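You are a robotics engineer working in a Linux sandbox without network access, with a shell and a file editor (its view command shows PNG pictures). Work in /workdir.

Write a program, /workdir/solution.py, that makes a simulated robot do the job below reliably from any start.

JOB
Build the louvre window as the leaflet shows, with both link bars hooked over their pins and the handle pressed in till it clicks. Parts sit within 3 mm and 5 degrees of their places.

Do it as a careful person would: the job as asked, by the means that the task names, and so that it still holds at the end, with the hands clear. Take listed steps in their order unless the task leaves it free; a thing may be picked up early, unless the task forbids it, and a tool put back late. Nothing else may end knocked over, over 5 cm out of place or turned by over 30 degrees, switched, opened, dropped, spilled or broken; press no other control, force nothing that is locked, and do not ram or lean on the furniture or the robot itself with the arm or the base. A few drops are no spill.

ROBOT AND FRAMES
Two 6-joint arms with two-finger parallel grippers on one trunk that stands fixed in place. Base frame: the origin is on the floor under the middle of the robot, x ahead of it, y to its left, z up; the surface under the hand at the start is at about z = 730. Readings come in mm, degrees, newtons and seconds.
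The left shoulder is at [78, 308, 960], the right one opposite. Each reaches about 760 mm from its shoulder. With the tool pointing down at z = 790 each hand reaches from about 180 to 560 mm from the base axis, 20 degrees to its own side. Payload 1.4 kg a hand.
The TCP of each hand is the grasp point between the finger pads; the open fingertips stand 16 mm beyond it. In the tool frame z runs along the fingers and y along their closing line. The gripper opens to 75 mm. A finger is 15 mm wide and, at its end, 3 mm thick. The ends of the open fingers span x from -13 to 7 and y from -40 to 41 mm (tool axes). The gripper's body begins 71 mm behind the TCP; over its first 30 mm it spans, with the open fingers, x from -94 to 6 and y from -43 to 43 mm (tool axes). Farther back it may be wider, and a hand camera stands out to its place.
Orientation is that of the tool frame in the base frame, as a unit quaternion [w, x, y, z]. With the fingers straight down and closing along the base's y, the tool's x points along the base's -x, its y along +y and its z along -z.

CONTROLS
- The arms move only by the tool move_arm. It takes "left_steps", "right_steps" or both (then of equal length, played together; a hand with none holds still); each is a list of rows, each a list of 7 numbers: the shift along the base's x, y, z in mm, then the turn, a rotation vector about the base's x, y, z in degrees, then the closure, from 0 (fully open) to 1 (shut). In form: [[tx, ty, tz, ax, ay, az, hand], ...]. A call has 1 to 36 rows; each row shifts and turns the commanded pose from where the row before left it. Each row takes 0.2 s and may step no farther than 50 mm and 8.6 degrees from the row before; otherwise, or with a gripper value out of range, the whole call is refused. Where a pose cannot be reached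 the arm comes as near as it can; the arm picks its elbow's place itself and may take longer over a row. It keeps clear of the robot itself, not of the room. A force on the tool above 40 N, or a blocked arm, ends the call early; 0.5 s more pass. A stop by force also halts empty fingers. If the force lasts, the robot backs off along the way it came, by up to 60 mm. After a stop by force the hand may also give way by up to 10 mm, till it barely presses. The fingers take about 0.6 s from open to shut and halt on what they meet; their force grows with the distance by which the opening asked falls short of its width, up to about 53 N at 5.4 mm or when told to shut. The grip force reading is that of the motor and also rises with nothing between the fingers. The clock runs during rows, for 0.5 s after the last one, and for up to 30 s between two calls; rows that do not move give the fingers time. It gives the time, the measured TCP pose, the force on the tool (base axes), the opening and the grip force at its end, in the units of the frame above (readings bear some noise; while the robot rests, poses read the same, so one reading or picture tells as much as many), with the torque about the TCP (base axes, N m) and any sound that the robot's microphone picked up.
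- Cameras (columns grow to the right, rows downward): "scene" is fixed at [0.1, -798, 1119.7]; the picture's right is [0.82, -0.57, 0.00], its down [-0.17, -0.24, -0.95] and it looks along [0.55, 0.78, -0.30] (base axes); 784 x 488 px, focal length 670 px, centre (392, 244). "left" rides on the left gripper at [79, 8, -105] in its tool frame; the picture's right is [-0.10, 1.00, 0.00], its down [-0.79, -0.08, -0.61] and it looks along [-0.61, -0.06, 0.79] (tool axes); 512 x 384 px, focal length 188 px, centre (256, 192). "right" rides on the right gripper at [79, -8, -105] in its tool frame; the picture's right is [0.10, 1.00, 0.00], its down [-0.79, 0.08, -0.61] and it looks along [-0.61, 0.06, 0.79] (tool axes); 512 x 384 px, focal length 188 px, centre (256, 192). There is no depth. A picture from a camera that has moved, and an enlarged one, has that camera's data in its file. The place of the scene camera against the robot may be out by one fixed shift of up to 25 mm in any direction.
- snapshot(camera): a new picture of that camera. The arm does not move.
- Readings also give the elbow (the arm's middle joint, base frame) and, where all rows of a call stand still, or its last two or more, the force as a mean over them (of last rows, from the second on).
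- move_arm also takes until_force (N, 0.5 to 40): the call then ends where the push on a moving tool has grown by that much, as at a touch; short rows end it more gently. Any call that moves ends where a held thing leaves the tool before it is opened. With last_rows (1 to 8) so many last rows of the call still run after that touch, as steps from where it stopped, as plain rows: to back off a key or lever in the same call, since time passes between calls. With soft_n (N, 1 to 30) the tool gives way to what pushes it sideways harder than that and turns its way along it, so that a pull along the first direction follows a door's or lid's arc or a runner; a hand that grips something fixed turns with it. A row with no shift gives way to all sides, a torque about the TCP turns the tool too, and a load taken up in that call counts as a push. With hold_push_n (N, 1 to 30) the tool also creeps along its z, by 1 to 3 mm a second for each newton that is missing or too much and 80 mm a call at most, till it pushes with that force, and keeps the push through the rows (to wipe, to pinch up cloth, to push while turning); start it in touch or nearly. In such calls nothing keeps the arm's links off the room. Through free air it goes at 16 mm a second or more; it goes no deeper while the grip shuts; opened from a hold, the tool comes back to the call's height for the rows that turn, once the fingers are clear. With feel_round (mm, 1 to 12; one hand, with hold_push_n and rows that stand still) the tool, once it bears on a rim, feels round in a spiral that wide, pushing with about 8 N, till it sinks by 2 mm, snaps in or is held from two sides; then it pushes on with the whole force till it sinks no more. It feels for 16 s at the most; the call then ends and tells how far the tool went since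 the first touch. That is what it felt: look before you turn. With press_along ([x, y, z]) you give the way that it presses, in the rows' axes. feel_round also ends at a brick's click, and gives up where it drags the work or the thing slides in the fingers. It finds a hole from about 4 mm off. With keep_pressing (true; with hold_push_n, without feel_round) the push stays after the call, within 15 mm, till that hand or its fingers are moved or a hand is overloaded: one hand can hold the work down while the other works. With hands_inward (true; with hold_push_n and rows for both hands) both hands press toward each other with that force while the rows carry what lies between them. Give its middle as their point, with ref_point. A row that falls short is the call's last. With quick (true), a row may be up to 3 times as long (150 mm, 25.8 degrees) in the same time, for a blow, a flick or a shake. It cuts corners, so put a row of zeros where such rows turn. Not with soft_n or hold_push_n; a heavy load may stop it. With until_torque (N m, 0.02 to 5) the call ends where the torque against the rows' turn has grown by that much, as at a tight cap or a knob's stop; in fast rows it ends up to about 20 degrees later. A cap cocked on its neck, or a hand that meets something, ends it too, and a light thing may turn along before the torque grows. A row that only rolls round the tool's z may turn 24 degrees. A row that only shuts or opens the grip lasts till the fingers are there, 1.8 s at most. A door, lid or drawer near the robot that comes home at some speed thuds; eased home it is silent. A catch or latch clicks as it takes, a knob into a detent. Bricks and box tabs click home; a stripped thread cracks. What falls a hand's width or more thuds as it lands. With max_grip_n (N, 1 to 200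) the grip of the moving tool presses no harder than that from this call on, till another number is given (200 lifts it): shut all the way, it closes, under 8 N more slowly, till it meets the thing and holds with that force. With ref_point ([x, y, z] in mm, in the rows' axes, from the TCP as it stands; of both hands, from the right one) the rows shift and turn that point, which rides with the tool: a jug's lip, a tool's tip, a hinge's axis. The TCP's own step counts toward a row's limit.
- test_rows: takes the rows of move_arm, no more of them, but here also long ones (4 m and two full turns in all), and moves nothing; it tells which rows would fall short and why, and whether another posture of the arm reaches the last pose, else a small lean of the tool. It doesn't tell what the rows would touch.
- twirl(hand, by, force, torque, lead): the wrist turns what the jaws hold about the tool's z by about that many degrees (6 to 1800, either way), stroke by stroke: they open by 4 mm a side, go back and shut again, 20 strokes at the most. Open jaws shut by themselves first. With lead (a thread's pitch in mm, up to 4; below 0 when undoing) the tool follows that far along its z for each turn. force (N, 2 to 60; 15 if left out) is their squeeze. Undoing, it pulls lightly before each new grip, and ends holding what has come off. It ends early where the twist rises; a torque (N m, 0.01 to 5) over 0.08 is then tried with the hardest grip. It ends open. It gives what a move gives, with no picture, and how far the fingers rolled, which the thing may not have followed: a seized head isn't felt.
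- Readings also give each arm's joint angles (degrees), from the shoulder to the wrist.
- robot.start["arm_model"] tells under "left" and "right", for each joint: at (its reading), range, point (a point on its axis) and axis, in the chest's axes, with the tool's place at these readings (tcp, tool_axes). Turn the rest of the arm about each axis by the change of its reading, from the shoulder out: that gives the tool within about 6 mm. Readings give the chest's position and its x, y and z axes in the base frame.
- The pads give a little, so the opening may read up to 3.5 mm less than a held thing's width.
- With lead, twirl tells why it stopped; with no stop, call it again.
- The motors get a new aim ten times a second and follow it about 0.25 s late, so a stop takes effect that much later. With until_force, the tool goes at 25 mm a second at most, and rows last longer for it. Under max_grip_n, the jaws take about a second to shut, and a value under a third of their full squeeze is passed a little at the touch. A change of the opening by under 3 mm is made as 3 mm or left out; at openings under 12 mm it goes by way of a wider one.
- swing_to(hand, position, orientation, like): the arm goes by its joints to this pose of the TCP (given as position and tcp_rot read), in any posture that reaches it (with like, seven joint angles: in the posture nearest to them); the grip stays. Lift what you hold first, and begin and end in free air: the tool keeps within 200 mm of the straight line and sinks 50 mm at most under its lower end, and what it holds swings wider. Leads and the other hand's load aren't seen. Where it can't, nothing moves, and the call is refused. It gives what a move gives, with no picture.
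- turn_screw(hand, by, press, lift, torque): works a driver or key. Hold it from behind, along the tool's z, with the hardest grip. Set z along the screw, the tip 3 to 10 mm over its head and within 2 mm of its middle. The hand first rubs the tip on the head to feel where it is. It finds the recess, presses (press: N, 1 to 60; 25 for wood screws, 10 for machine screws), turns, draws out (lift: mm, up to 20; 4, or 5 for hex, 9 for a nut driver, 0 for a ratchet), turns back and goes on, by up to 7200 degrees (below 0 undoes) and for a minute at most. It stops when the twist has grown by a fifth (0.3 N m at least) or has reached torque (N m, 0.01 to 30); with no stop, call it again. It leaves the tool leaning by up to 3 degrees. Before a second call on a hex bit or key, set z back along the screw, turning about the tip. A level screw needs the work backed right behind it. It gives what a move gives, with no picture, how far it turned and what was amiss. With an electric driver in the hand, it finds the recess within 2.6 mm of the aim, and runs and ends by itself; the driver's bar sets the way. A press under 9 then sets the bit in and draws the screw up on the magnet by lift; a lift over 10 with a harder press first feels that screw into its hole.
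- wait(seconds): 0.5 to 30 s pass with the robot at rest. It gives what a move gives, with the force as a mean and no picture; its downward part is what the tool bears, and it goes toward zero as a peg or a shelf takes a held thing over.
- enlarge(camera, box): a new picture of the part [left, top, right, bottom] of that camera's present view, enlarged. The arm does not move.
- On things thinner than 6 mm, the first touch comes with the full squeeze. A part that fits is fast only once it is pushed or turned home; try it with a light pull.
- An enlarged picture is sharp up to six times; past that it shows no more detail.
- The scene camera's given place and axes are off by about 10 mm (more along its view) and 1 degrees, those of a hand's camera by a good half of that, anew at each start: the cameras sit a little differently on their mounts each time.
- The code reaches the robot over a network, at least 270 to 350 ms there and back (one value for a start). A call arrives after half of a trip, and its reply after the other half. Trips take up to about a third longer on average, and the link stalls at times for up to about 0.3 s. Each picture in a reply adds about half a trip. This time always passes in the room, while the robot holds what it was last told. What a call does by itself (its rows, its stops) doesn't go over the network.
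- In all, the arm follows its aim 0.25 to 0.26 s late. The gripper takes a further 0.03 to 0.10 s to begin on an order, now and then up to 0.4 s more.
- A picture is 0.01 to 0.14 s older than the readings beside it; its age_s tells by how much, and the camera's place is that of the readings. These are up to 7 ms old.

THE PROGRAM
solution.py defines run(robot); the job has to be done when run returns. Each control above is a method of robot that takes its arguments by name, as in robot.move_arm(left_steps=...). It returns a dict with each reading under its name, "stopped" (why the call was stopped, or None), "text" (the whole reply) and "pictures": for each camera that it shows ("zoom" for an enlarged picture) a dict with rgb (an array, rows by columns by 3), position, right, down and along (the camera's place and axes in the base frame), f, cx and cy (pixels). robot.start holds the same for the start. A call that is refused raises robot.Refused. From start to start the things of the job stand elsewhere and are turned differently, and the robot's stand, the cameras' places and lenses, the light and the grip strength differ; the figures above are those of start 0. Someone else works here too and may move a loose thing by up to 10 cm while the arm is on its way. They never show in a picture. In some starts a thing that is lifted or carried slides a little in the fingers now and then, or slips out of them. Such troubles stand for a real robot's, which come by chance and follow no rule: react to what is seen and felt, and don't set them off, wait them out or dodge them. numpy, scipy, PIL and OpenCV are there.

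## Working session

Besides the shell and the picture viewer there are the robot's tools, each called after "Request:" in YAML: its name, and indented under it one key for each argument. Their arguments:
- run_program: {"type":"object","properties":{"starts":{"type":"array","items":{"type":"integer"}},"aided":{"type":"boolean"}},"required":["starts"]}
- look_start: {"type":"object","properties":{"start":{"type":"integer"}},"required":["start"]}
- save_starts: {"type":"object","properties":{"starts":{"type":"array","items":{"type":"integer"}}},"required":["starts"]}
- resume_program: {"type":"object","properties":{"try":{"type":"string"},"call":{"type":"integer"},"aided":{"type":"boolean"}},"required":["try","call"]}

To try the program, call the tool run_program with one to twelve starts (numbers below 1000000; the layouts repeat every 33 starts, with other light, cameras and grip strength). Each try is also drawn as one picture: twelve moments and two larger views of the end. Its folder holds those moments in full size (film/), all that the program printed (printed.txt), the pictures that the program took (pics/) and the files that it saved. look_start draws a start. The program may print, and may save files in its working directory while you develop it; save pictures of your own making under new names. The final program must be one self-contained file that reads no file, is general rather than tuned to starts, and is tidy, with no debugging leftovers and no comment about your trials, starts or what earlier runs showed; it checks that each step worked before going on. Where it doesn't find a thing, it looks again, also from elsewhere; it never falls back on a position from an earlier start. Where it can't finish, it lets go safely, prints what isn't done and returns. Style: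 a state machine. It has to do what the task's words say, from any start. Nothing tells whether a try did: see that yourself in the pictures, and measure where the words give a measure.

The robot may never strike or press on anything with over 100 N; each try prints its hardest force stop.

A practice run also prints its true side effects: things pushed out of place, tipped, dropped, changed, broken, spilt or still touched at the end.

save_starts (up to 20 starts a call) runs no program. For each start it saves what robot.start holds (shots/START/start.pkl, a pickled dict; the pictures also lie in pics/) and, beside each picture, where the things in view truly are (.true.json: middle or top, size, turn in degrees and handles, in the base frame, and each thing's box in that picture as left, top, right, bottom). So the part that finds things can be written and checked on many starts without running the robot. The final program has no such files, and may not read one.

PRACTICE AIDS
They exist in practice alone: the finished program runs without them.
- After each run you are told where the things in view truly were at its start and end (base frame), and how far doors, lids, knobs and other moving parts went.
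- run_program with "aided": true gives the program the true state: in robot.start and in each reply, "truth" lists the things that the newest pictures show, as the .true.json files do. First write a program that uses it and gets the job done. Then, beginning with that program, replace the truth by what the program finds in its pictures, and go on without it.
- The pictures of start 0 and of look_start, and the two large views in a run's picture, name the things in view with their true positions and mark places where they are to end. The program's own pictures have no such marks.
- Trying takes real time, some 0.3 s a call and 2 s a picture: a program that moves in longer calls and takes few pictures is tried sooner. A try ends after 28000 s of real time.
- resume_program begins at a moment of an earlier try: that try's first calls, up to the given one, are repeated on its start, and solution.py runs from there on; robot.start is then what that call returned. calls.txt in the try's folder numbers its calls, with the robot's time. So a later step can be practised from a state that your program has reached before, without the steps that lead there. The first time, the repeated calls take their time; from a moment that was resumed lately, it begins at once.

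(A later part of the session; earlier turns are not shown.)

```bash
cd /workdir; cat src/d_vision.py
```

```text
# ---------------------------------------------------------------- fitting models to pictures

CAMERA_DOUBT = np.array([1.0, 1.0, 1.0, 0.2, 0.2, 0.2])


def sample(image, pixels):
    flat = pixels.astype(np.float32).reshape(len(pixels), -1, 2)
    values = cv2.remap(image, flat[..., 0], flat[..., 1], cv2.INTER_LINEAR, borderMode=cv2.BORDER_REPLICATE)
    return values.reshape(pixels.shape[:-1] + image.shape[2:])


class View:
    """A hand camera's picture, with the camera's pose and the depth at which the robot blocks each pixel."""

    def __init__(self, picture, arm, balls):
        self.arm, self.motors, self.rgb = arm, arm.motors, picture["rgb"]
        self.f, self.c = picture["f"], np.array([picture["cx"], picture["cy"]]) - 0.5
        self.T, self.masks = arm.camera(self.motors), {}
        self.blocked = np.full(self.rgb.shape[:2], 9999, np.uint16)
        centres, radii = put(inv(self.T), balls[:, :3]), balls[:, 3] * 1.05 + 1
        ahead = (centres[:, 2] > 5) & (norm(centres) > 1.3 * radii)
        centres, radii = centres[ahead], radii[ahead]
        widths = radii / np.sqrt(1 - (radii / norm(centres)) ** 2)
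        rims = put(heading(centres, [1, 0, 0]), rod("z", (0, 0), [(0, 1)], 12)) * widths[:, None, None]
        rims += centres[:, None]
        corners = np.clip(rims[..., :2] / np.maximum(rims[..., 2:], 2) * self.f + self.c, -9000, 9000)
        depths = norm(centres) - radii
        for k in np.argsort(-depths):
            cv2.fillConvexPoly(self.blocked, corners[k].round().astype(np.int32), int(depths[k]))

    @property
    def eye(self):
        return self.T[:3, 3]

    @property
    def image(self):
        return self.rgb.astype(np.float32)

    def pixels(self, points):
        local = (points - self.eye) @ self.T[:3, :3]
        return local[..., :2] / np.maximum(local[..., 2:], 1) * self.f + self.c

    def probe(self, image, poses, points):
        """The image's values at the points of a thing, for each of its poses; NaN outside the picture."""
        lens = np.array([[self.f, 0, self.c[0], 0], [0, self.f, self.c[1], 0], [0, 0, 1, 0]]) @ inv(self.T)
        points, values = np.swapaxes(points, -1, -2).astype(np.float32), []
        for k in range(0, len(poses), 2000):
            M = (lens @ poses[k:k + 2000]).astype(np.float32)
            x, y, z = np.swapaxes(M[..., :3] @ (points[k:k + 2000] if points.ndim == 3 else points) + M[..., 3:], 0, 1)
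            z = np.maximum(z, 1)
            values.append(cv2.remap(image, x / z, y / z, cv2.INTER_LINEAR, borderValue=(np.nan,) * 4))
        return np.concatenate(values) if values else np.zeros((0, points.shape[-1]))

    def likeness(self, colour):
        """How well each pixel fits a colour, from 0 to 1; the wood in the picture sets the scale."""
        if colour not in self.masks:
            self.masks[colour] = self.mask(colour)
        return self.masks[colour]

    def mask(self, colour):
        red, green, blue = np.moveaxis(cv2.GaussianBlur(self.image, (0, 0), 0.8) + 1, -1, 0)
        wood = (red - blue > 0.2 * green) & (green > 50)
        wood |= wood.sum() < 500
        warmth, light = (red - blue) / max(np.percentile((red - blue)[wood], 45), 25), green / np.median(green[wood])
        if colour == "dark":
            return expit((0.5 + 2 * np.maximum(0.45 - light, 0) - np.abs(warmth)) / 0.06) * expit((1.2 - light) / 0.08)
        if colour == "pale":
            return expit((0.6 - warmth / light) / 0.1) * expit((red / np.median(red[wood]) - 0.85) / 0.06)
        if colour == "orange":
            return expit((warmth / light - 1.35) / 0.12)
        if colour == "green":
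            return expit((1.08 - red / green) / 0.03) * expit((0.97 - blue / green) / 0.02)
        size = 2 * int(6 * self.f / (self.eye[2] - TABLE)) + 3
        return expit((cv2.morphologyEx(blue, cv2.MORPH_TOPHAT, np.ones((size, size))) - 22) / 6) * expit((0.8 - warmth) / 0.1)

    def without(self, things):
        """The same view with what these things cover left out."""
        view = copy.copy(self)
        view.blocked = self.blocked.copy()
        for thing in things:
            for corners in thing.shape.solids:
                corners = put(thing.T, corners)
                if ((corners - self.eye) @ self.T[:3, 2] > 20).all():
                    cv2.fillConvexPoly(view.blocked, cv2.convexHull(self.pixels(corners).round().astype(np.int32)), 0)
        return view

    def unblocked(self, image):
        """The image with NaN where the robot is in the way."""
        image = image.astype(np.float32)
        image[self.blocked < 9999] = np.nan
        return image

    def rays(self, pixels):
        return unit(np.concatenate([(pixels - self.c) / self.f, np.ones(pixels.shape[:-1] + (1,))], -1)
                    @ self.T[:3, :3].T)

    def shows(self, points, pixels=None):
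        """Which points lie in the picture and are not behind the robot."""
        pixels = self.pixels(points) if pixels is None else pixels
        inside = ((pixels > 2) & (pixels < np.array(self.blocked.shape[::-1]) - 3)).all(-1)
        inside &= (points - self.eye) @ self.T[:3, 2] > 20
        index = np.where(inside[..., None], pixels, 0).round().astype(int)
        return inside & (self.blocked[index[..., 1], index[..., 0]] > norm(points - self.eye))


class Outline:
    """The edge points of a thing that a view should show, and where it does show edges near them."""

    def __init__(self, view, thing, others=()):
        shape, T = thing.shape, thing.T
        index, rim = shape.seen(put(inv(T), view.eye))
        points = put(T, shape.points[index])
        keep = view.shows(points)
        for other in others:
            if other is not thing and keep.any():
                offset, rays = other.centre - view.eye, unit(points - view.eye)
                near = keep & (offset @ offset - (rays @ offset) ** 2 < other.shape.radius ** 2)
                keep[near] = ~other.shape.hides(put(inv(other.T), view.eye), put(inv(other.T), points[near]))
        self.view, self.thing, self.index, self.rim = view, thing, index[keep], rim[keep]
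        self.project()

    def project(self):
        view, shape, T = self.view, self.thing.shape, self.thing.T
        self.points = put(T, shape.points[self.index])
        self.pixels = view.pixels(self.points)
        along = view.pixels(self.points + shape.tangents[self.index] @ T[:3, :3].T) - self.pixels
        outward = view.pixels(self.points + unit(shape.normals[self.index].sum(1)) @ T[:3, :3].T) - self.pixels
        self.normals = unit(along)[:, ::-1] * [-1, 1]
        self.normals *= np.where(np.sum(outward * self.normals, 1) < 0, -1, 1)[:, None]
        self.scale = view.f / np.maximum((self.points - view.eye) @ view.T[:3, 2], 20)
        self.length = norm(along) * shape.length[self.index]

    def search(self, image, reach):
        """Finds the best edge within reach (mm) across each point: its offset in pixels and its strength."""
        self.reach = reach = max(1.5, reach * np.median(self.scale))
        step = max(0.5, reach / 16)
        offsets = np.arange(-np.ceil(reach / step) - 2, np.ceil(reach / step) + 3) * step
        along = self.normals[:, ::-1] * [-1, 1] * np.clip(self.length, 1, 9)[:, None] / 3
        across = self.pixels[:, None] + offsets[:, None] * self.normals[:, None]
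        profile = sum(sample(image, across + k * along[:, None]) for k in (-1, 0, 1)) / 3
        slope = norm(profile[:, 2:] - profile[:, :-2]) * (4.6 / np.sqrt(profile.mean((1, 2)) + 4))[:, None]
        slope[:, 1:-1] = slope[:, 1:-1] / 2 + (slope[:, 2:] + slope[:, :-2]) / 4
        a, b, c = slope[:, :-2], slope[:, 1:-1], slope[:, 2:]
        merit = ((b >= a) & (b > c) & (b > 2.5)) * np.minimum(b, 25) ** 0.7 * np.exp(-(offsets[2:-2] / reach) ** 2)
        best = np.arange(len(merit)), merit.argmax(1)
        a, b, c = a[best], b[best], c[best]
        self.offset = offsets[2:-2][best[1]] + step / 2 * np.clip((a - c) / np.minimum(a - 2 * b + c, -1e-6), -1, 1)
        self.strength = np.where(merit[best] > 0, np.minimum(b / 12, 1), 0)

    def equations(self):
        """Normal equations for a nudge of the thing about the base's origin."""
        view = self.view
        local = (self.points - view.eye) @ view.T[:3, :3]
        pull = np.c_[self.normals, -np.sum(self.normals * local[:, :2], 1) / local[:, 2]] @ view.T[:3, :3].T
        J = np.c_[pull, np.radians(np.cross(self.points, pull))] * self.scale[:, None]
        share = np.minimum(self.length / self.scale / 10, 1) / (0.4 ** 2 + (0.25 * self.scale) ** 2)
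        weight = share * self.strength / (1 + (self.offset / (0.4 * self.reach)) ** 2) ** 2
        return J.T @ (J * weight[:, None]), J.T @ (weight * self.offset)

    def rater(self, width):
        """A function that rates poses near the thing's by the contrast across these edges, width pixels a side."""
        view, shape = self.view, self.thing.shape
        image = view.unblocked(np.sqrt(cv2.GaussianBlur(view.image, (0, 0), 0.6 * width) + 4))
        across = np.c_[self.normals, 0 * self.scale] @ view.T[:3, :3].T @ self.thing.T[:3, :3]
        across *= width / self.scale[:, None]
        points = np.vstack([shape.points[self.index] + across, shape.points[self.index] - across])
        weights = np.minimum(self.length / 3, self.length / self.scale) * np.where(self.rim, 1, 0.6)

        def rate(poses):
            one, two = np.split(view.probe(image, poses, points), 2, axis=1)
            contrast = np.nan_to_num(np.einsum("pnc,pnc->pn", one - two, one - two))
            return contrast / (contrast + 2.0) @ weights

        return rate

    def support(self):
        """The length of outline (mm) that has an edge right on it, and the whole length."""
        length = self.length / self.scale * np.where(self.rim, 1, 0.5)
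        on = np.exp(-self.offset ** 2 / (0.8 ** 2 + (0.5 * self.scale) ** 2)) * np.minimum(2 * self.strength, 1)
        return np.array([length @ on, length.sum()])


def about_origin(point):
    """Maps a nudge about a point to the same nudge about the base's origin."""
    A = np.eye(6)
    A[:3, 3:] = np.radians(np.cross(point, np.eye(3))).T
    return A


class Belief:
    """Where a view or thing is thought to be, and how surely: doubts are along the axes given (or the base's).

    With an anchor, the belief rides along with that view, as a held part does with its hand's camera.
    """

    def __init__(self, item, doubt, axes=np.eye(3), anchor=None):
        self.item, self.anchor = item, anchor
        self.pivot = item.shape.centre if isinstance(item, Thing) else np.zeros(3)
        self.guess = (inv(anchor.T) if anchor else np.eye(4)) @ item.T @ shift(*self.pivot)
        axes = np.kron(np.eye(2), axes)
        self.weight = axes @ np.diag(1 / np.square(doubt)) @ axes.T

    @property
    def point(self):
        return put(self.item.T, self.pivot)

    def miss(self):
        return gap(self.item.T @ shift(*self.pivot), self.anchor.T @ self.guess if self.anchor else self.guess)


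def adjust(views, things, beliefs, reaches, others=()):
    """Moves the views and things that have a belief till the things' edges lie on those in the pictures.

    Returns the outlines as they end. The others only hide things.
    """
    slot = {id(belief.item): slice(6 * k, 6 * k + 6) for k, belief in enumerate(beliefs)}
    images, outlines = {id(view): view.image for view in views}, []
    for k, reach in enumerate([*reaches, reaches[-1]]):
        if k % 2 == 0:
            outlines = [Outline(view, thing, [*things, *others]) for view in views for thing in things]
            outlines = [outline for outline in outlines if len(outline.index) > 3]
        for outline in outlines:
            outline.project()
            outline.search(images[id(outline.view)], reach)
        if k == len(reaches) or not beliefs:
            break
        levers = {id(belief.item): about_origin(belief.point) for belief in beliefs}
        H, g = np.zeros((6 * len(beliefs),) * 2), np.zeros(6 * len(beliefs))
        for belief in beliefs:
            J = np.zeros((6, len(g)))
            J[:, slot[id(belief.item)]] = np.eye(6)
            if id(belief.anchor) in slot:
                J[:, slot[id(belief.anchor)]] = -about_origin(-belief.point) @ levers[id(belief.anchor)]
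            H, g = H + J.T @ belief.weight @ J, g - J.T @ belief.weight @ belief.miss()
        for outline in outlines:
            J = np.zeros((6, len(g)))
            for item, sign in ((outline.thing, 1), (outline.view, -1)):
                if id(item) in slot:
                    J[:, slot[id(item)]] = sign * levers[id(item)]
            A, b = outline.equations()
            H, g = H + J.T @ A @ J, g + J.T @ b
        step = np.linalg.solve(H, g)
        for belief in beliefs:
            belief.item.T = nudge(belief.item.T, step[slot[id(belief.item)]], belief.point)
    return outlines


def support(outlines, thing=None):
    """The share of a thing's outline that the pictures bear out, and the length (mm) they bear out."""
    on, whole = sum((o.support() for o in outlines if thing in (None, o.thing)), np.zeros(2))
    return on / max(whole, 20), on


def appraiser(views, shape, centre, width):
    """A function that rates any poses of the shape by its colour and by the contrast over width mm across its edges."""
    images = []
    for view in views:
        blur = max(0.6 * width * view.f / norm(centre - view.eye), 0.6)
        layers = np.dstack([np.sqrt(view.image[..., ::2] + 4), view.likeness(shape.colour)])
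        images.append(view.unblocked(cv2.GaussianBlur(layers, (0, 0), blur)))
    points, across, outer = np.split(shape.aspects, [3, 6], axis=2)
    pairs = np.concatenate([points - width * across, points + width * across], 1)

    def rate(poses):
        total, seen = 0, 0
        for view, image in zip(views, images):
            aspect = ((put(inv(poses), view.eye) - shape.centre) @ DIRECTIONS.T).argmax(1)
            step = np.subtract(*np.split(view.probe(image, poses, pairs[aspect]), 2, axis=1))
            contrast = step[..., 0] ** 2 + step[..., 1] ** 2
            edges = contrast / (contrast + 1.0) + 0.5 * step[..., 2] * outer[aspect, :, 0]
            colour = view.probe(image, poses, shape.spots)[..., 2]
            total = total + np.nan_to_num(edges).mean(1) + 1.5 * np.nan_to_num(colour - 1).mean(1)
            seen = seen + np.isfinite(edges).mean(1)
        return total / np.maximum(seen, 0.7 * min(len(views), 3)) - np.maximum(1 - seen, 0)

    return lambda poses: np.concatenate([rate(poses[k:k + 4000]) for k in range(0, len(poses), 4000)])


def tint(views, colour, poses, points):
    """For each pose, how well the points show the colour: the mean over the views, less where few views see them."""
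    values = np.array([view.probe(view.unblocked(view.likeness(colour)), poses, points) for view in views])
    return (np.nansum(values, 0) / np.maximum(np.isfinite(values).sum(0), min(len(views), 2))).mean(1)


def hunt(score, views, shape, seeds, reach, doubt, random, rounds=20, width=40, keep=8):
    """Improves the seed poses by ever smaller random nudges; returns the poses and their scores, best first.

    A nudge moves the shape by about reach mm as the views see it, and by no more than the doubt.
    """
    moved = put(nudge(seeds[:, None], np.eye(7, 6, -1), put(seeds, shape.centre)[:, None]), shape.corners)
    H = np.diag(1 / np.square(doubt))
    for view in views:
        rays = moved - view.eye
        J = ((unit(rays[:, 1:]) - unit(rays[:, :1])) * norm(rays[:, :1])[..., None]).reshape(len(seeds), 6, -1)
        H = H + J @ np.swapaxes(J, 1, 2) / (8 * len(views) * reach ** 2)
    best, merits, spreads = seeds, score(seeds), np.swapaxes(np.linalg.cholesky(np.linalg.inv(H)), 1, 2)
    for k in range(rounds):
        steps = random.normal(size=(len(best), width, 6)) @ spreads * 0.2 ** (k / rounds)
        steps *= random.uniform(0.15, 1, (len(best), width, 1))
        trials = nudge(best[:, None], steps, put(best, shape.centre)[:, None])
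        scores = score(trials.reshape(-1, 4, 4)).reshape(len(best), width)
        rows, picks = np.arange(len(best)), scores.argmax(1)
        best = np.where((scores[rows, picks] > merits)[:, None, None], trials[rows, picks], best)
        merits = np.maximum(merits, scores[rows, picks])
        order = np.argsort(-merits)[:max(keep, int(0.87 * len(best)))]
        best, merits, spreads = best[order], merits[order], spreads[order]
    return best, merits


def resting(shape, poses):
    """Rates poses by how likely it is that the shape has come to rest in them."""
    balls = carry(poses, shape.balls[::len(shape.balls) // 40 + 1])
    height = (balls[..., 2] - balls[..., 3]).min(-1) - TABLE
    return -(np.minimum(height + 2, 0) / 12) ** 2 - np.clip(height - 2, 0, 60) / 400


def tumbled(views, shape, low, high, solids, random):
    """Poses in which a long, dark thing may lie in a part of the table, judged by colour alone."""
    spots = shift(*grid(*(np.arange(a, b, 7) for a, b in zip(low, high)), TABLE + np.arange(7, 65, 8)))
    merit = tint(views, shape.colour, spots, np.zeros((1, 3)))
    spots, merit = spots[merit > 0.6], merit[merit > 0.6]
    for thing in solids:
        merit[thing.distance(spots[:, :3, 3]) < 2] = 0
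    spots = spots[np.argsort(-merit)[:min(1500, np.count_nonzero(merit))]]
    yaw, pitch = grid(np.arange(0, 180, 12), (-55, -32, -14, 0, 14, 32, 55))
    lines = (spots[:, None] @ np.vstack([turn("z", yaw) @ turn("y", 90 + pitch), [np.eye(4)]])).reshape(-1, 4, 4)
    half, middle = np.ptp(shape.spots[:, 2]) / 2, np.median(shape.spots, 0)
    lines = lines[lines[:, 2, 3] - half * np.abs(lines[:, 2, 2]) > TABLE]
    merit = tint(views, shape.colour, lines, block([0], [0], np.linspace(-half, half, 7)))
    lines = random.permutation(lines[np.argsort(-merit)[:min(8000, np.sum(merit > 0.6))]])[:1400]
    flip, roll = grid((0, 180), np.arange(0, 360, 45))
    return (lines[:, None] @ turn("x", flip) @ turn("z", roll) @ shift(*-middle)).reshape(-1, 4, 4)


def search(views, shape, seeds, doubt, widths, limit, least, random, prior=lambda poses: 0):
    """Up to so many things of the shape, found from the seeds; what one covers is left out for the next."""
    found = []
    while len(found) < limit and len(seeds):
        rest, poses, centre = [view.without(found) for view in views], seeds, put(seeds, shape.centre).mean(0)
        for stage, width in enumerate(widths, 1):
            rate = appraiser(rest, shape, centre, width)
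            scores = rate(poses) + prior(poses)
            if stage == 1:
                seeds = seeds[np.argsort(-scores)[:6 * len(seeds) // 10 + 1]]
            poses = distinct(poses, scores, 48 // stage, 2 * width, shape.radius / 2)
            poses, scores = hunt(lambda poses: rate(poses) + prior(poses), views, shape, poses, 2.5 * width, doubt,
                                 random, 12, 30, 48 // (stage + 1))
        new, fill = [], np.c_[shape.spots, np.zeros(len(shape.spots))] if shape.balls is None else shape.balls
        for T, score in zip(poses, scores):
            if score > max(least, scores[0] - 0.25) and len(found + new) < limit and all(
                    thing.clearance(carry(T, fill)) > (15 if thing in new else -3) for thing in found + new):
                new.append(Thing(shape, T))
                new[-1].score = score  #DEV
        for thing in new:
            seeds = seeds[thing.distance(put(seeds, shape.spots[::4])).min(1, initial=9) > min(shape.radius / 8 - 7, 8)]
        found += new
        if not new:
            break
    return found


def register(view, things, doubt, random, others=()):
    """Sets a view's pose by things whose places are known; returns their outlines."""
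    outlines = [Outline(view, thing, [*things, *others]) for thing in things]
    outlines = [outline for outline in outlines if len(outline.index) > 10]
    if outlines:
        first, worlds = outlines[0].thing, nudge(np.eye(4), random.normal(size=(1500, 6)) * doubt, view.eye)
        for size, count in ((2.5, 24), (1.2, 6)):
            raters = [(outline.rater(max(size * np.median(outline.scale), 0.9)), outline.thing) for outline in outlines]

            def score(poses):
                slip = norm(gap(first.T @ inv(poses) @ view.T, view.T) / doubt)
                return sum(rate(poses @ inv(first.T) @ thing.T) for rate, thing in raters) / (1 + 0.012 * slip ** 2)

            seeds = (worlds @ first.T)[np.argsort(-score(worlds @ first.T))[:count]]
            worlds = hunt(score, [view], first.shape, seeds, 2 * size, 2 * doubt, random, 12, 24, 6)[0] @ inv(first.T)
        view.T = inv(worlds[0]) @ view.T
    return adjust([view], things, [Belief(view, doubt)], (2, 2, 1.5, 1.5), others)


def distinct(poses, scores, count, apart, lever=100.0):
    """The best poses, each at least so far from the better ones; a turn counts as its way at this lever."""
    order = np.argsort(-scores)[:200 * count]
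    poses = poses[order]
    marks = np.c_[poses[:, :3, 3], poses[:, :3, :3].reshape(-1, 9) * lever / np.sqrt(2)]
    free, chosen = np.ones(len(poses), bool), []
    while free.any() and len(chosen) < count:
        chosen.append(free.argmax())
        free &= norm(marks - marks[chosen[-1]]) > apart
    return poses[chosen]
```

```bash
cd /workdir; cat src/f_scene.py probe2.py dev/dbg.py dev/S.py dev/mock.py
```

```text
# ---------------------------------------------------------------- finding things

WORKPLACE = np.array([400.0, 50.0, TABLE + 30])
UNKNOWN = Shape([block((150, 900), (-900, 900), (0, 125)), block((500, 900), (-900, 900), (0, 190)),
                 block((570, 900), (-900, 900), (0, 270))], 900)
LOW_THINGS = Shape([block((150, 900), (-900, 900), (0, 110))], 900)
OUTSKIRTS = Shape([block((150, 900), (-900, -600), (0, 110)), block((150, 900), (580, 900), (0, 110)),
                   block((660, 900), (360, 900), (0, 270)), block((840, 900), (-900, 900), (0, 400))], 900)
FLAT_DOUBT = np.array([15, 15, 0.01, 0.01, 0.01, 8])
SURE = 0.62


class Scene(Body):
    """Finds the frame and the parts, and keeps track of them."""

    def __init__(self, robot):
        super().__init__(robot)
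        self.frame, self.tray, self.unknown = None, None, Thing(UNKNOWN, shift(0, 0, TABLE))
        self.things += [self.unknown, Thing(OUTSKIRTS, shift(0, 0, TABLE))]
        self.wide_views = []

    def loose(self, shape):
        return [thing for thing in self.things if thing.shape is shape and thing.seat is None]

    def solids(self):
        """The things that pictures show as modelled, held ones included."""
        things = self.things + [arm.held for arm in self.arms if arm.held]
        return [thing for thing in things if thing.shape not in (UNKNOWN, LOW_THINGS, OUTSKIRTS, BAR_RACK)]

    def visit(self, wishes):
        """Takes arms to where they see points: {arm: (points, distances, cost of the directions and joint angles)}."""
        goals = {}
        for arm, wish in wishes.items():
            other = self.other(arm)
            q = np.array([0.0, 0, 90, 80, 90, 0]) if other in wishes and other not in goals else goals.get(other)
            goals[arm] = self.vantage(arm, *wish, self.balls(other, q), skip=[self.unknown])
            if goals[arm] is None:
                raise Setback(f"the {arm.side} hand finds no place to look from")
        self.travel(goals)

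    def tour(self, points, distances, count):
        """Takes arms, one stop after the other, to see their points from directions far apart: {arm: points}."""
        earlier = {arm: [] for arm in points}

        def cost(arm):
            return lambda directions, q: 200 * (1 - directions[:, 2]) - 320 * np.minimum(
                cdist(directions, [-UP, *earlier[arm]]).min(1), 0.75)

        for _ in range(count):
            self.visit({arm: (points[arm], distances, cost(arm)) for arm in points})
            for arm in points:
                earlier[arm].append(unit(arm.camera(arm.motors)[:3, 3] - points[arm].mean(0)))
            yield

    # -- the frame

    def match_frame(self, view, seeds):
        """The frame as one picture shows it, allowing for a camera that is some degrees off; sets the view's pose."""
        light = view.unblocked(np.log(cv2.GaussianBlur(view.image[..., 2], (0, 0), 1.2) + 12))

        def score(poses):
            bright, dark = np.split(view.probe(light, poses, FRAME_MARKS), 2, axis=1)
            contrast = np.clip(np.nan_to_num(bright - dark), -0.2, 0.35 * FRAME_WEIGHTS ** 0.7) @ FRAME_WEIGHTS ** 0.7
            tilt = np.degrees(norm(poses[:, :2, 2]))
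            sunk = put(inv(poses), view.eye)[:, 2] - (view.eye[2] - TABLE)
            return contrast - (tilt / 5) ** 2 - (sunk / 20) ** 2

        poses, scores = seeds, score(seeds)
        for count, reach in ((150, 14), (30, 7)):
            poses = distinct(poses, scores, count, reach)
            poses, scores = hunt(score, [view], FRAME, poses, reach, [40, 40, 30, 8, 8, 8], self.random, keep=20)
        trials = []
        for T in distinct(poses, scores, 3, 15):
            rate = Outline(view, Thing(FRAME, T)).rater(1.3)
            poses, scores = hunt(lambda poses: 10 * score(poses) + rate(poses), [view], FRAME, np.array([T] * 12),
                                 6, [20, 20, 20, 4, 4, 4], self.random, width=20, keep=4)
            trials.append((scores[0], poses[0]))
        T = max(trials, key=lambda trial: trial[0])[1]
        level = shift(*T[:2, 3], TABLE) @ turn("z", gap(T, np.eye(4))[5])
        view.T = level @ inv(T) @ view.T
        adjust([view], [Thing(FRAME, level)], [Belief(view, [15, 15, 15, 3, 3, 3])], (2, 2, 2, 1.5))
        dbg.log("match", [int(t[0]) for t in trials])  #DEV
        return level

    def find_frame(self, view):
        """Looks for the frame anywhere in front of the robot; the brass bush tells which way round it lies."""
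        view.T = view.arm.camera(view.motors)
        x, y, yaw = grid(np.arange(-180, 181, 12), np.arange(-240, 241, 12), np.arange(0, 180, 5))
        frame = Thing(FRAME, self.match_frame(view, shift(WORKPLACE[0] + x, WORKPLACE[1] + y, TABLE) @ turn("z", yaw)))
        share, length = support(adjust([view], [frame], [], (2,)))
        spots = [put(frame.T @ turn("z", yaw), rod("z", BUSH, [(FRAME_TOP + 5, 5)], 8)) for yaw in (0, 180)]
        colours = [sample(view.image, view.pixels(spot)).mean(0) + 5 for spot in spots]
        brass = [np.log(green / blue) for _, green, blue in colours]
        dbg.log("frame", share, length, brass, frame.T[:3, 3])  #DEV
        if share > 0.66 and length > 1100 and abs(brass[0] - brass[1]) > 0.3 and view.shows(np.array(spots)).all():
            self.frame = Thing(FRAME, frame.T @ turn("z", 180 * int(brass[1] > brass[0])))
            self.things.append(self.frame)

    def sight(self, view, landmark, rough=False):
        """Sets a view's pose by a landmark and calibrates with it; tells whether the landmark was seen well."""
        view.T = start = view.arm.camera(view.motors)
        if rough:
            slips = self.random.normal(size=(6000, 6)) * [15, 15, 12, 4, 4, 4]
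            view.T = landmark.T @ inv(self.match_frame(view, nudge(landmark.T, slips, view.eye))) @ view.T
        outlines = register(view, [landmark], (2 if rough else 4) * CAMERA_DOUBT, self.random, self.solids())
        share, length = support(outlines)
        dbg.log("sight", view.arm.side, view.n, "%.2f %d" % (share, length), gap(view.T, start))  #DEV
        if share < 0.66 or length < 4.5 * landmark.shape.radius:
            view.T = start
            return False
        self.calibration.add(outlines[0])
        self.calibration.solve()
        return True

    def sight_fingers(self, arm):
        """Finds how the camera sits on the hand from a picture of the open fingers."""
        tips = Thing(fingertips(arm.opening), np.eye(4))
        view = self.look(arm, put(arm.tool, np.vstack(tips.shape.solids)))
        view.T, view.blocked[:] = arm.mount(), 9999
        rate = Outline(view, tips).rater(1.5)
        poses, _ = hunt(rate, [view], tips.shape, np.array([tips.T] * 10), 2.5, [3, 3, 4, 0.4, 0.4, 0.4], self.random)
        view.T = inv(poses[0]) @ view.T
        outlines = adjust([view], [tips], [Belief(view, [2, 2, 2, 0.3, 0.3, 0.3])], (1, 1, 0.7, 0.7))
        dbg.log("fingers", arm.side, support(outlines), gap(view.T, arm.mount()))  #DEV
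        if support(outlines)[0] > 0.7:
            self.calibration.add(outlines[0], on_hand=True)
            self.calibration.solve()

    def locate_frame(self):
        """Finds the frame, and calibrates both arms by seeing it in many postures."""
        def wish(arm, points, distances, x, y):
            earlier = np.array([arm.q] + [sighting[0] for sighting in self.calibration.sightings[arm]])
            return points, distances, lambda directions, q: (220 * norm(directions - unit([x, -y * arm.sign, 0.85]))
                                                             - 2 * np.minimum(cdist(q, earlier).min(1), 85) * bool(self.frame))

        points = WORKPLACE + block((-170, 170), (-200, 200), [0])
        for stop, lean in enumerate([(-0.1, 0.45), (0.1, 0.7), (-0.4, 0.45), (0, 0.2)] * 2):
            distances = (300, 400) if self.frame else (380, 460)
            self.visit({arm: wish(arm, points, distances, *lean) for arm in (self.right, self.left)})
            views = [self.look(arm) for arm in (self.right, self.left)]
            self.wide_views += views
            for view in 2 * views:
                if not self.frame:
                    self.find_frame(view)
            if self.frame:
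                points = put(self.frame.T, block((-140, 140), (-140, 140), [FRAME_TOP]))
                for view in views:
                    self.sight(view, self.frame, rough=True) or self.sight(view, self.frame, rough=True)
                if min(map(len, self.calibration.sightings.values())) >= 4:
                    return
        raise Setback("the frame can't be seen well enough")

    # -- the parts

    def refresh(self, views):
        for view in views:
            view.T = view.arm.camera(view.motors)
        return views

    def find_standing(self, views, shape, xs, ys, yaws, limit, least, widths, height=0.0, doubt=FLAT_DOUBT):
        """Things that stand upright, at about a known height, anywhere in a part of the table."""
        x, y, yaw = grid(xs, ys, yaws)
        seeds = shift(x, y, TABLE + height) @ turn("z", yaw)
        merit = tint(views, shape.colour, seeds, shape.spots)
        seeds = seeds[np.argsort(-merit)[:8000]]
        for thing in self.solids():
            seeds = seeds[thing.distance(put(seeds, shape.spots[::3])).min(1, initial=9) > 0]

        def prior(poses):
            return -((poses[:, 2, 3] - TABLE - height) / 25) ** 2 - 3 * (1 - poses[:, 2, 2])

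        found = search(views, shape, seeds, doubt, widths, limit, least, self.random, prior)
        dbg.log("standing", shape.colour, [(gap(t.T, shift(0, 0, 0)), round(float(t.score), 2)) for t in found])  #DEV
        self.things += found
        return found

    def find_tumbled(self, views, shape, low, high, limit):
        """Dark parts that lie any way up in a part of the table; they replace those that were known there."""
        self.things = [thing for thing in self.things if not (
            thing in self.loose(shape) and (low < thing.centre[:2]).all() and (thing.centre[:2] < high).all())]
        known = [thing for thing in self.solids() if thing.shape.colour in ("dark", "pale") or thing.shape is PLATFORM]
        rest = [view.without(known) for view in views]
        seeds = tumbled(rest, shape, low, high, self.solids(), self.random)
        found = search(rest, shape, seeds, [10, 10, 8, 20, 20, 20], (3, 1.5), limit + 1, 0.45, self.random,
                       lambda poses: resting(shape, poses))
        beliefs = [Belief(view, CAMERA_DOUBT) for view in views] + [Belief(thing, [3, 3, 3, 8, 8, 8]) for thing in found]
        outlines = adjust(views, found, beliefs, (2, 2, 1.5, 1.5), self.solids())
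        for thing in found:
            thing.merit = support(outlines, thing)[0] * min(1, support(outlines, thing)[1] / 300)
            dbg.log("tumbled", thing.centre, "%.2f %.2f %d" % (thing.score, *support(outlines, thing)), thing.T[2, :3])  #DEV
        self.things += sorted((thing for thing in found if thing.merit > 0.4), key=lambda thing: -thing.merit)[:limit]

    def find_racked(self, views, shape, limit):
        """Slats or bars that stand on edge in their rack."""
        self.things = [thing for thing in self.things if thing not in self.loose(shape)]
        side = 1 if shape is SLAT else -1
        found = self.find_standing(views, shape, np.arange(260, 640, 12), side * np.arange(0, 580, 4), np.arange(-21, 22, 3),
                                   limit, 0.3, (4, 3, 1.5), 6.0, [15, 15, 2, 4, 1, 5])
        for thing in found:
            thing.merit = 1.0
        if shape is BAR and found:
            self.things = [thing for thing in self.things if thing.shape is not BAR_RACK]
            self.things += [Thing(BAR_RACK, heading(UP, bar.T[:3, 0], [*bar.T[:2, 3], TABLE])) for bar in found]

    def find_handle(self, views):
        """The handle, where it stands in the tray's boss."""
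        stand = self.tray.T @ shift(*BOSS, 6)
        seeds = nudge(stand, self.random.normal(size=(300, 6)) * [1, 1, 1, 4, 4, 0])
        for handle in search(views, HANDLE, seeds, [2, 2, 1, 4, 4, 0.1], (2.5, 1.2), 1, 0.3, self.random,
                             lambda poses: -np.sum((gap(poses, stand) / [10, 10, 10, 30, 30, 99]) ** 2, -1)):
            dbg.log("handle", gap(handle.T, stand), handle.score)  #DEV
            handle.merit = 1.0
            self.things.append(handle)

    def survey(self):
        """Looks over the table on both sides of the frame and notes all that is on it."""
        near, far = block((170, 480), (-540, -40), [TABLE + 15]), block((440, 780), (-520, -60), [TABLE + 15])
        rack = block((260, 620), (110, 470), [TABLE + 70])
        views = {arm: [] for arm in self.arms}
        for _ in self.tour({self.right: near, self.left: rack}, (340, 420), 3):
            for arm, points in ((self.right, near), (self.left, rack)):
                self.wide_views.append(self.look(arm))
                self.sight(self.wide_views[-1], self.frame)
                views[arm].append(self.look(arm, points))
            views[self.right].append(self.look(self.right, far))
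        self.things.remove(self.unknown)
        self.find_standing(self.refresh(self.wide_views), LEAFLET, np.arange(460, 860, 25), np.arange(-900, 400, 25),
                           np.arange(-16, 17, 8), 2, 0.33, (14, 6), doubt=FLAT_DOUBT * [2, 2, 1, 1, 1, 1])
        self.things.append(self.unknown)
        self.unknown.shape = LOW_THINGS
        for _ in self.tour({self.right: far}, (290, 380), 2):
            views[self.right].append(self.look(self.right, far))
        self.things.remove(self.unknown)
        self.find_racked(self.refresh(views[self.left]), SLAT, 3)
        views = self.refresh(views[self.right])
        for self.tray in self.find_standing(views, TRAY, np.arange(260, 640, 14), np.arange(-450, 0, 14),
                                            np.arange(0, 360, 10), 1, 0.3, (5, 2)):
            for view in views:
                self.sight(view, self.tray)
            self.find_handle(self.refresh(views))
        self.find_racked(views, BAR, 2)
        self.find_tumbled(views, CLIP, np.array([180, -580]), np.array([800, 20]), 6)

    def inspect(self, arm, centre, shape, limit, reach=85.0):
        """Takes a close look from three sides at the dark parts around a point."""
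        points = centre + block((-reach, reach), (-reach, reach), [0])
        views = [self.look(arm, points) for _ in self.tour({arm: points}, (210, 290), 3)]
        self.find_tumbled(views, shape, centre[:2] - reach, centre[:2] + reach, limit)
def run(robot):
    dbg.G=globals(); dbg.begin(robot); S=Scene(robot); L,R=S.arms; truth={}
    def note(r):
        for t in r.get('truth',[]): truth[t['name'],tuple(t['centre'])]=t
    note(robot.start); call=S.call
    def call2(m,**k): r=call(m,**k); note(r); return r
    S.call=call2
    try:
        S.locate_frame()
        for a in S.arms: S.sight_fingers(a)
        S.survey()
        dbg.log(S.calibration.chi,L.errors,R.errors); S.first=[(t.shape,t.T.copy(),t.merit) for t in S.things]; S.n1=len(dbg.VIEWS)
        C=np.array([t['centre'] for t in truth.values() if 'clip' in t['name']]); D=cdist(C,C)
        c=C[(np.exp(-(D/60)**2).sum(1)+C[:,2]/30+C[:,0]/400).argmax()]
        S.inspect(R,c,CLIP,4)
        for sh,arm in ((BAR,R),(HANDLE,R),(SLAT,L)):
            P=np.vstack([t.corners for t in S.loose(sh)][:2])
            for _ in S.tour({arm:P},(200,280) if sh is not HANDLE else (170,250),2): S.look(arm,P).tag=sh.colour
    finally:
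        del S.call
        for v in dbg.VIEWS: v.masks={}
        dbg.save('data.pkl',(S,dbg.VIEWS,list(truth.values())))
import numpy as np, cv2, pickle, sys, os, time
def draw(view,outlines=(),scale=2,gam=0.7,mask=False,text=None):
    im=(255*(view.rgb/255.)**gam).astype('uint8')
    if mask: im[view.blocked<9999]=(im[view.blocked<9999]*.6+[90,0,0]).astype('uint8')
    im=cv2.resize(im,None,fx=scale,fy=scale,interpolation=cv2.INTER_CUBIC)
    for o in outlines:
        if o.view is not view: continue
        good=np.exp(-o.offset**2/(0.8**2+(0.5*o.scale)**2))*np.minimum(2*o.strength,1)>.4 if hasattr(o,'offset') else np.ones(len(o.pixels),bool)
        for p,g in zip((o.pixels+.5)*scale-.5,good): cv2.circle(im,tuple(int(round(a*16)) for a in p),int(8+4*scale),(0,255,0) if g else (255,0,255),-1,cv2.LINE_AA,4)
    if text: cv2.putText(im,text,(4,14),0,.45,(255,255,0),1,cv2.LINE_AA)
    return im
def show(ims,cols,path='/workdir/tmp/s1.png'):
    H=max(i.shape[0] for i in ims);W=max(i.shape[1] for i in ims); S=np.zeros((H*((len(ims)+cols-1)//cols),W*cols,3),'uint8')
    for k,i in enumerate(ims): S[(k//cols)*H:(k//cols)*H+i.shape[0],(k%cols)*W:(k%cols)*W+i.shape[1]]=i
    cv2.imwrite(path,S[...,::-1])
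VIEWS=[]; T0=time.time(); LIVE=False
def begin(robot):
    global LIVE; LIVE=True
    np.set_printoptions(suppress=True,linewidth=220,precision=1)
    sys.stdout=open('out.txt','w',buffering=1)
def log(*a):
    print('[%4d]'%(time.time()-T0),*a)
def seen(view):
    view.n=len(VIEWS); view.T_read=view.T.copy(); VIEWS.append(view)
def moved(body,plans,done):
    if LIVE:
        for arm,rows in plans.items():
            g=arm.fk(rows[-1]); log('   move',arm.side,len(rows),'to',g[:3,3],'err',arm.tool[:3,3]-g[:3,3],'dq',arm.q-rows[-1],'F',arm.force,'w',arm.opening,'' if done else 'STOPPED')
def save(name,obj):
    import __main__,types
    class P(pickle.Pickler):
        def persistent_id(s,o):
            if type(o).__name__=='Robot' or type(o).__name__=='Mock': return ('robot',)
            if isinstance(o,type) and o.__name__ in G and G[o.__name__] is o: return ('g',o.__name__)
            if type(o).__name__=='Shape':
                for k,v in G.items():
                    if v is o: return ('g',k)
            return None
    P(open(name,'wb')).dump(obj)
def load(name,G_,robot=None):
    class U(pickle.Unpickler):
        def persistent_load(s,p): return robot if p[0]=='robot' else G_.get(p[1])
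    return U(open(name,'rb')).load()
G={}
import sys; sys.path.insert(0,'/workdir')
import build as _b
exec(compile(_b.text(),'/workdir/tmp/_all.py','exec'),globals()); open('/workdir/tmp/_all.py','w').write(_b.text())
np.set_printoptions(suppress=True,linewidth=200,precision=2)
"""Kinematic stand-in for the robot: checks calls, returns the start's pictures."""
import pickle,numpy as np,copy
from scipy.spatial.transform import Rotation
class Mock:
    class Refused(Exception): pass
    def __init__(s,G,k):
        s.G=G; s.start=pickle.load(open(f'/workdir/shots/{k}/start.pkl','rb')); s.A={d:G['Arm'](d,s.start) for d in('left','right')}
        s.T={d:s.A[d].tool for d in s.A}; s.w={d:75. for d in s.A}; s.t=0; s.n=0
    def reply(s,**k):
        r=dict(stopped=None,text='',time=s.t,**k); s.n+=1
        for d,a in s.A.items():
            T=s.T[d]; q=a.ik(T,-99); r[d+'_position']=T[:3,3].round(1); r[d+'_tcp_rot']=np.roll(Rotation.from_matrix(T[:3,:3]).as_quat(),1).round(3)
            r[d+'_joint angles']=np.insert(q,2,0).round(1); r[d+'_width']=s.w[d]; r[d+'_contact_force']=[0,0,0]
        return r
    def move_arm(s,**k):
        for d in s.A:
            rows=k.get(d+'_steps')
            if rows:
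                assert len(rows)<=36; n=len(rows)
                for r in rows:
                    assert np.linalg.norm(r[:3])<=50 and np.linalg.norm(r[3:6])<=8.6 and 0<=r[6]<=1,r
                    s.T[d]=s.G['nudge'](s.T[d],r[:6]); s.w[d]=75*(1-r[6])
        s.t+=n*.2+.9; return s.reply()
    def snapshot(s,camera): s.t+=.6; return s.reply(pictures={camera:s.start['pictures'][camera]})
    def enlarge(s,camera,box): s.t+=.6; return dict(text='',stopped=None,pictures={'zoom':s.start['pictures'][camera]})
```

```bash
cd /workdir; grep -v "   move" runs/018_start41/out.txt | cut -c1-200; echo; grep -v "   move" runs/018_start46/out.txt | cut -c1-220 | head -60
```

```text
[  14] match [571, 307, 293]
[  14] frame 0.7763674138724911 1708.5539580819895 [np.float32(0.12275741), np.float32(0.4470201)] [395.5 -56.9 730. ]
[  16] match [615, 359, 367]
[  16] frame 0.6720837389658479 1509.699856411474 [np.float32(0.091908365), np.float32(0.44097832)] [401.4 -58.6 730. ]
[  17] match [568, 295, 308]
[  17] frame 0.7771602826004386 1710.3362203592085 [np.float32(0.12275741), np.float32(0.4476299)] [396.1 -57.4 730. ]
[  19] match [616, 358, 360]
[  19] frame 0.6727529925998902 1510.4591539332612 [np.float32(0.09162114), np.float32(0.44112742)] [401.5 -59.9 730. ]
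[  32] match [600, 354, 359]
[  32] frame 0.7500028725519763 1799.6041267305332 [np.float32(0.11588065), np.float32(-0.0056907022)] [390.8 -50.2 730. ]
[  34] match [612, 378, 365]
[  34] frame 0.6701124482686058 1542.8525979250517 [np.float32(0.085963786), np.float32(0.5946212)] [398.7 -61.5 730. ]
[  36] match [598, 353, 357]
[  36] frame 0.6706021446570821 1618.0298378589707 [np.float32(0.11637018), np.float32(-0.0077281427)] [389.7 -51.8 730. ]
[  38] match [608, 377, 365]
[  38] frame 0.6706272305016737 1550.1995694371028 [np.float32(0.086025365), np.float32(0.59484905)] [399.2 -61.7 730. ]
[  56] match [339, 376, 318]
[  56] frame 0.351694972813332 823.1925759745068 [np.float32(0.11410113), np.float32(-0.034705088)] [376.8 -45.2 730. ]
[  62] match [694, 441, 408]
[  63] frame 0.6908701136665631 1822.1819036373731 [np.float32(0.1052052), np.float32(1.33692)] [396.1 -56.8 730. ]
[  66] match [376, 340, 318]
[  66] frame 0.338054764779626 793.20400489997 [np.float32(0.11386169), np.float32(-0.03392575)] [377.  -45.3 730. ]
[  69] match [695, 444, 408]
[  69] frame 0.6913350009946491 1823.495181605861 [np.float32(0.105187595), np.float32(1.3386625)] [396.4 -56.6 730. ]
[  86] match [632, 404, 325]
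[  86] frame 0.743039185364629 1757.5122942325306 [np.float32(0.121053554), np.float32(0.039240506)] [394.4 -58.1 730. ]
[  91] match [700, 399, 309]
[  91] frame 0.7054552973219179 1842.7476100263193 [np.float32(0.110877745), np.float32(0.100972086)] [399.  -54.8 730. ]
[  94] match [633, 325, 352]
[  94] frame 0.7417971207826782 1754.5029247848054 [np.float32(0.12116919), np.float32(0.039000116)] [394.6 -58.5 730. ]
[  96] match [707, 679, 398]
[  96] frame 0.706559310918088 1845.5361043748983 [np.float32(0.11074479), np.float32(0.100972086)] [398.7 -55.6 730. ]
[ 111] match [717, 407, 350]
[ 111] frame 0.7608161232496654 1894.5487089431233 [np.float32(0.11509791), np.float32(1.5214458)] [392.9 -55.4 730. ]
[ 113] match [562, 389, 339]
[ 113] frame 0.5791075832952638 1275.7992933387416 [np.float32(0.100588806), np.float32(0.48578405)] [399.7 -58.  730. ]
[ 115] match [715, 351, 435]
[ 115] frame 0.7597531891453512 1891.9743456413735 [np.float32(0.1151011), np.float32(1.5214458)] [392.6 -55.7 730. ]
[ 117] match [561, 390, 330]
[ 117] frame 0.5790343524144388 1275.7651057910473 [np.float32(0.10060326), np.float32(0.48565966)] [399.4 -58.6 730. ]
[ 132] match [706, 402, 566]
[ 132] frame 0.7437180589844578 1822.9409564214611 [np.float32(0.15982196), np.float32(1.5634707)] [394.6 -52.3 730. ]
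[ 134] match [553, 382, 376]
[ 134] frame 0.7710477501366245 1705.1638805859475 [np.float32(0.13163331), np.float32(0.55189013)] [398.3 -64.2 730. ]
[ 137] match [709, 401, 333]
[ 137] frame 0.7490453057689144 1835.7533192089118 [np.float32(0.159282), np.float32(1.5582882)] [395.1 -52.  730. ]
[ 139] match [552, 382, 374]
[ 139] frame 0.7710045480085124 1704.999218591847 [np.float32(0.13163331), np.float32(0.55199915)] [398.1 -62.9 730. ]
[ 156] match [541, 330, 259]
[ 156] frame 0.7454514293058128 1624.0887521110722 [np.float32(0.11133421), np.float32(0.06383167)] [393.4 -50.9 730. ]
[ 161] match [715, 457, 379]
[ 161] frame 0.7035255533443842 1954.9895882762462 [np.float32(0.10765829), np.float32(1.7086267)] [400.3 -56.1 730. ]
[ 163] match [543]
[ 165] sight right 12 0.76 1632 [ 0.1 -6.   7.5  0.1 -1.6  0.2]
[ 168] match [715]
[ 171] sight left 13 0.71 1966 [-16.8   2.6  -7.5  -0.   -2.4   0.3]
[ 187] match [938]
[ 190] sight right 14 0.80 2402 [ 0.2 -0.9  2.6  1.3 -0.7  0. ]
[ 192] match [891]
[ 194] sight left 15 0.84 2365 [ 3.1  0.7 -4.7  1.4  0.3  0.4]

[  14] match [729, 594, 431]
[  14] frame 0.7768254017402814 1867.7902125026992 [np.float32(0.16672404), np.float32(0.0143328)] [298.9 -37.8 730. ]
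[  18] match [513, 367, 342]
[  18] frame 0.634857099317943 1377.1391138985634 [np.float32(0.09458472), np.float32(0.7846529)] [335.7 -63.8 730. ]
[  23] match [726, 568, 429]
[  23] frame 0.7772217543141375 1868.824452743602 [np.float32(0.16667974), np.float32(0.0143328)] [298.8 -37.3 730. ]
[  27] match [512, 359, 343]
[  27] frame 0.638437767300151 1385.1010871135354 [np.float32(0.094751485), np.float32(0.78543305)] [335.7 -64.  730. ]
[  41] match [821, 580, 508]
[  41] frame 0.7789478454663542 2001.1005873551685 [np.float32(0.16745843), np.float32(1.1650884)] [303.2 -33.4 730. ]
[  45] match [545, 414, 412]
[  45] frame 0.6874177636656659 1508.8660526173396 [np.float32(0.1245594), np.float32(0.7192826)] [335.7 -68.8 730. ]
[  49] match [819, 579, 477]
[  49] frame 0.7800383745460647 2003.7995846660272 [np.float32(0.16706382), np.float32(1.160752)] [303.7 -33.5 730. ]
[  54] match [551, 411, 414]
[  54] frame 0.686310935663112 1506.1849733445272 [np.float32(0.12455024), np.float32(0.7200202)] [334.1 -67.6 730. ]
[  67] match [856, 567, 481]
[  67] frame 0.7769726637084625 2034.4204932772632 [np.float32(0.17544326), np.float32(1.6996663)] [306.6 -35.8 730. ]
[  69] match [872]
[  70] sight right 4 0.77 1833 [-12.1  13.3   2.8  -3.1  -2.1  -0.8]
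[  72] match [737]
[  73] sight left 5 0.73 1867 [-42.3 -10.4  -2.8   3.6  -4.9  -1.5]
[  91] match [789]
[  93] sight right 6 0.84 2163 [-1.   8.4  4.6 -0.1 -0.5 -0.1]
[  95] match [969]
[  97] sight left 7 0.72 2074 [ 5.7  3.   6.5  0.4 -0.6  0.2]
[ 108] match [917]
[ 109] sight right 8 0.82 2274 [ 0.6  1.2 -0.6  0.   0.4  0.4]
[ 110] match [913]
[ 111] sight left 9 0.80 2111 [-0.1 -0.3 -0.3  0.2  0.3  0.1]
[ 125] match [920]
[ 128] sight right 10 0.83 2178 [-0.6 -1.3 -1.9 -0.1 -0.5 -0.3]
[ 131] match [821]
[ 134] sight left 11 0.73 1909 [-2.9 -2.8  1.9 -0.1  0.6 -0.3]
[ 138] fingers left (np.float64(0.8841787249447047), np.float64(73.87481773124499)) [ 1.1 -0.3 -0.9  0.  -0.5 -0.4]
[ 141] fingers right (np.float64(0.8399026949409575), np.float64(71.44307495437087)) [ 0.6 -0.3 -0.4 -0.2 -0.3 -0. ]
[ 150] sight right 14 0.80 2250 [-0.3 -0.9  0.6  0.1 -0.1 -0.1]
[ 155] sight left 16 0.75 1168 [ 4.  -0.2 -2.  -0.2 -0.2 -0.5]
[ 167] sight right 19 0.76 1515 [-0.7  0.5 -1.4  0.1 -0.4 -0. ]
[ 172] sight left 21 0.57 833 [-0.2 -0.9  2.3  0.1  0.2 -0.2]
[ 186] sight right 24 0.73 1418 [-1.  -0.3 -0.2  0.2 -0.2  0.3]
[ 191] sight left 26 0.79 827 [-0.9 -0.6  1.3  0.2  0.3  0.2]
[ 207] standing pale [(array([531.9,  36. , 730. ,   0. ,   0. ,  -0.8]), 1.03), (array([ 546.4, -779.1,  730. ,    0. ,   -0. ,   -0.2]), 0.97)]
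[ 232] standing green [(array([363.9, 251. , 733.8,  -0. ,   0.2,  -0.1]), 0.81), (array([364. , 195.6, 734.5,  -0.1,  -0. ,  -0.4]), 0.69), (array([363. , 140.8, 735.1,  -0.1,  -0.2,  -0.5]), 0.45)]
[ 243] standing orange [(array([ 359.4, -305.5,  730. ,    0. ,   -0. ,   -0.6]), 0.6)]
[ 244] sight right 15 0.75 1128 [-4.7  1.2 -2.9  0.3 -0.7 -0.6]
[ 244] sight right 18 0.80 466 [-1.5  0.6 -1.8 -0.  -0.4 -0.1]
[ 245] sight right 20 0.76 1037 [ 0.9 -2.7 -4.5 -0.  -0.5  0.2]
[ 245] sight right 23 0.83 617 [-1.2 -0.7 -1.1  0.1 -0.2  0.2]
[ 246] sight right 25 0.80 952 [-0.8 -1.3 -0.1  0.2 -0.2  0.5]
[ 246] sight right 28 0.78 670 [-1.1 -0.6 -0.5  0.1 -0.2  0.3]
[ 246] sight right 29 0.84 356 [-1.5  0.2 -1.3 -0.1 -0.4 -0. ]
[ 246] sight right 30 0.78 204 [-3.9  0.8  2.1 -0.3 -0.2 -0.3]
[ 247] handle [ 1.4  0.6 -0.   0.1 -0.3 -0. ] 0.6498012164144603
[ 253] standing gleaming [(array([ 360.8, -401.1,  735.4,   -5.7,   -1.4,    0.5]), 0.75), (array([ 359.7, -436.2,  736.2,   -1.7,   -0.1,   -0.1]), 0.42)]
[ 267] tumbled [ 520.3 -420.   737.3] 0.99 0.78 2154 [ 0.1  1.  -0. ]
[ 267] tumbled [ 400.3 -371.4  744.7] 0.86 0.78 2134 [-0.5  0.9 -0. ]
[ 267] tumbled [ 465.2 -535.2  737.5] 0.82 0.69 1457 [ 0.1 -1.  -0. ]
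[ 267] tumbled [ 597.8 -309.4  737.6] 0.81 0.78 1891 [0.1 1.  0. ]
[ 267] [ 0.6  5.2  1.7  0.7  3.   0.5  7.   0.4  2.4  2.7  7.7  5.   0.3  3.6  2.2  4.1 17.  16.   1.3  4.   4. ] [ 0.5 -0.3  0.7 -1.8  1.4 -4.9  0.5 -0.4 -3.8 -2.8 -1.2 -0.2 -0.4  7.1  3.8 -7.5  0.1 -0.3 -0.4] [ 1.3  0.
```

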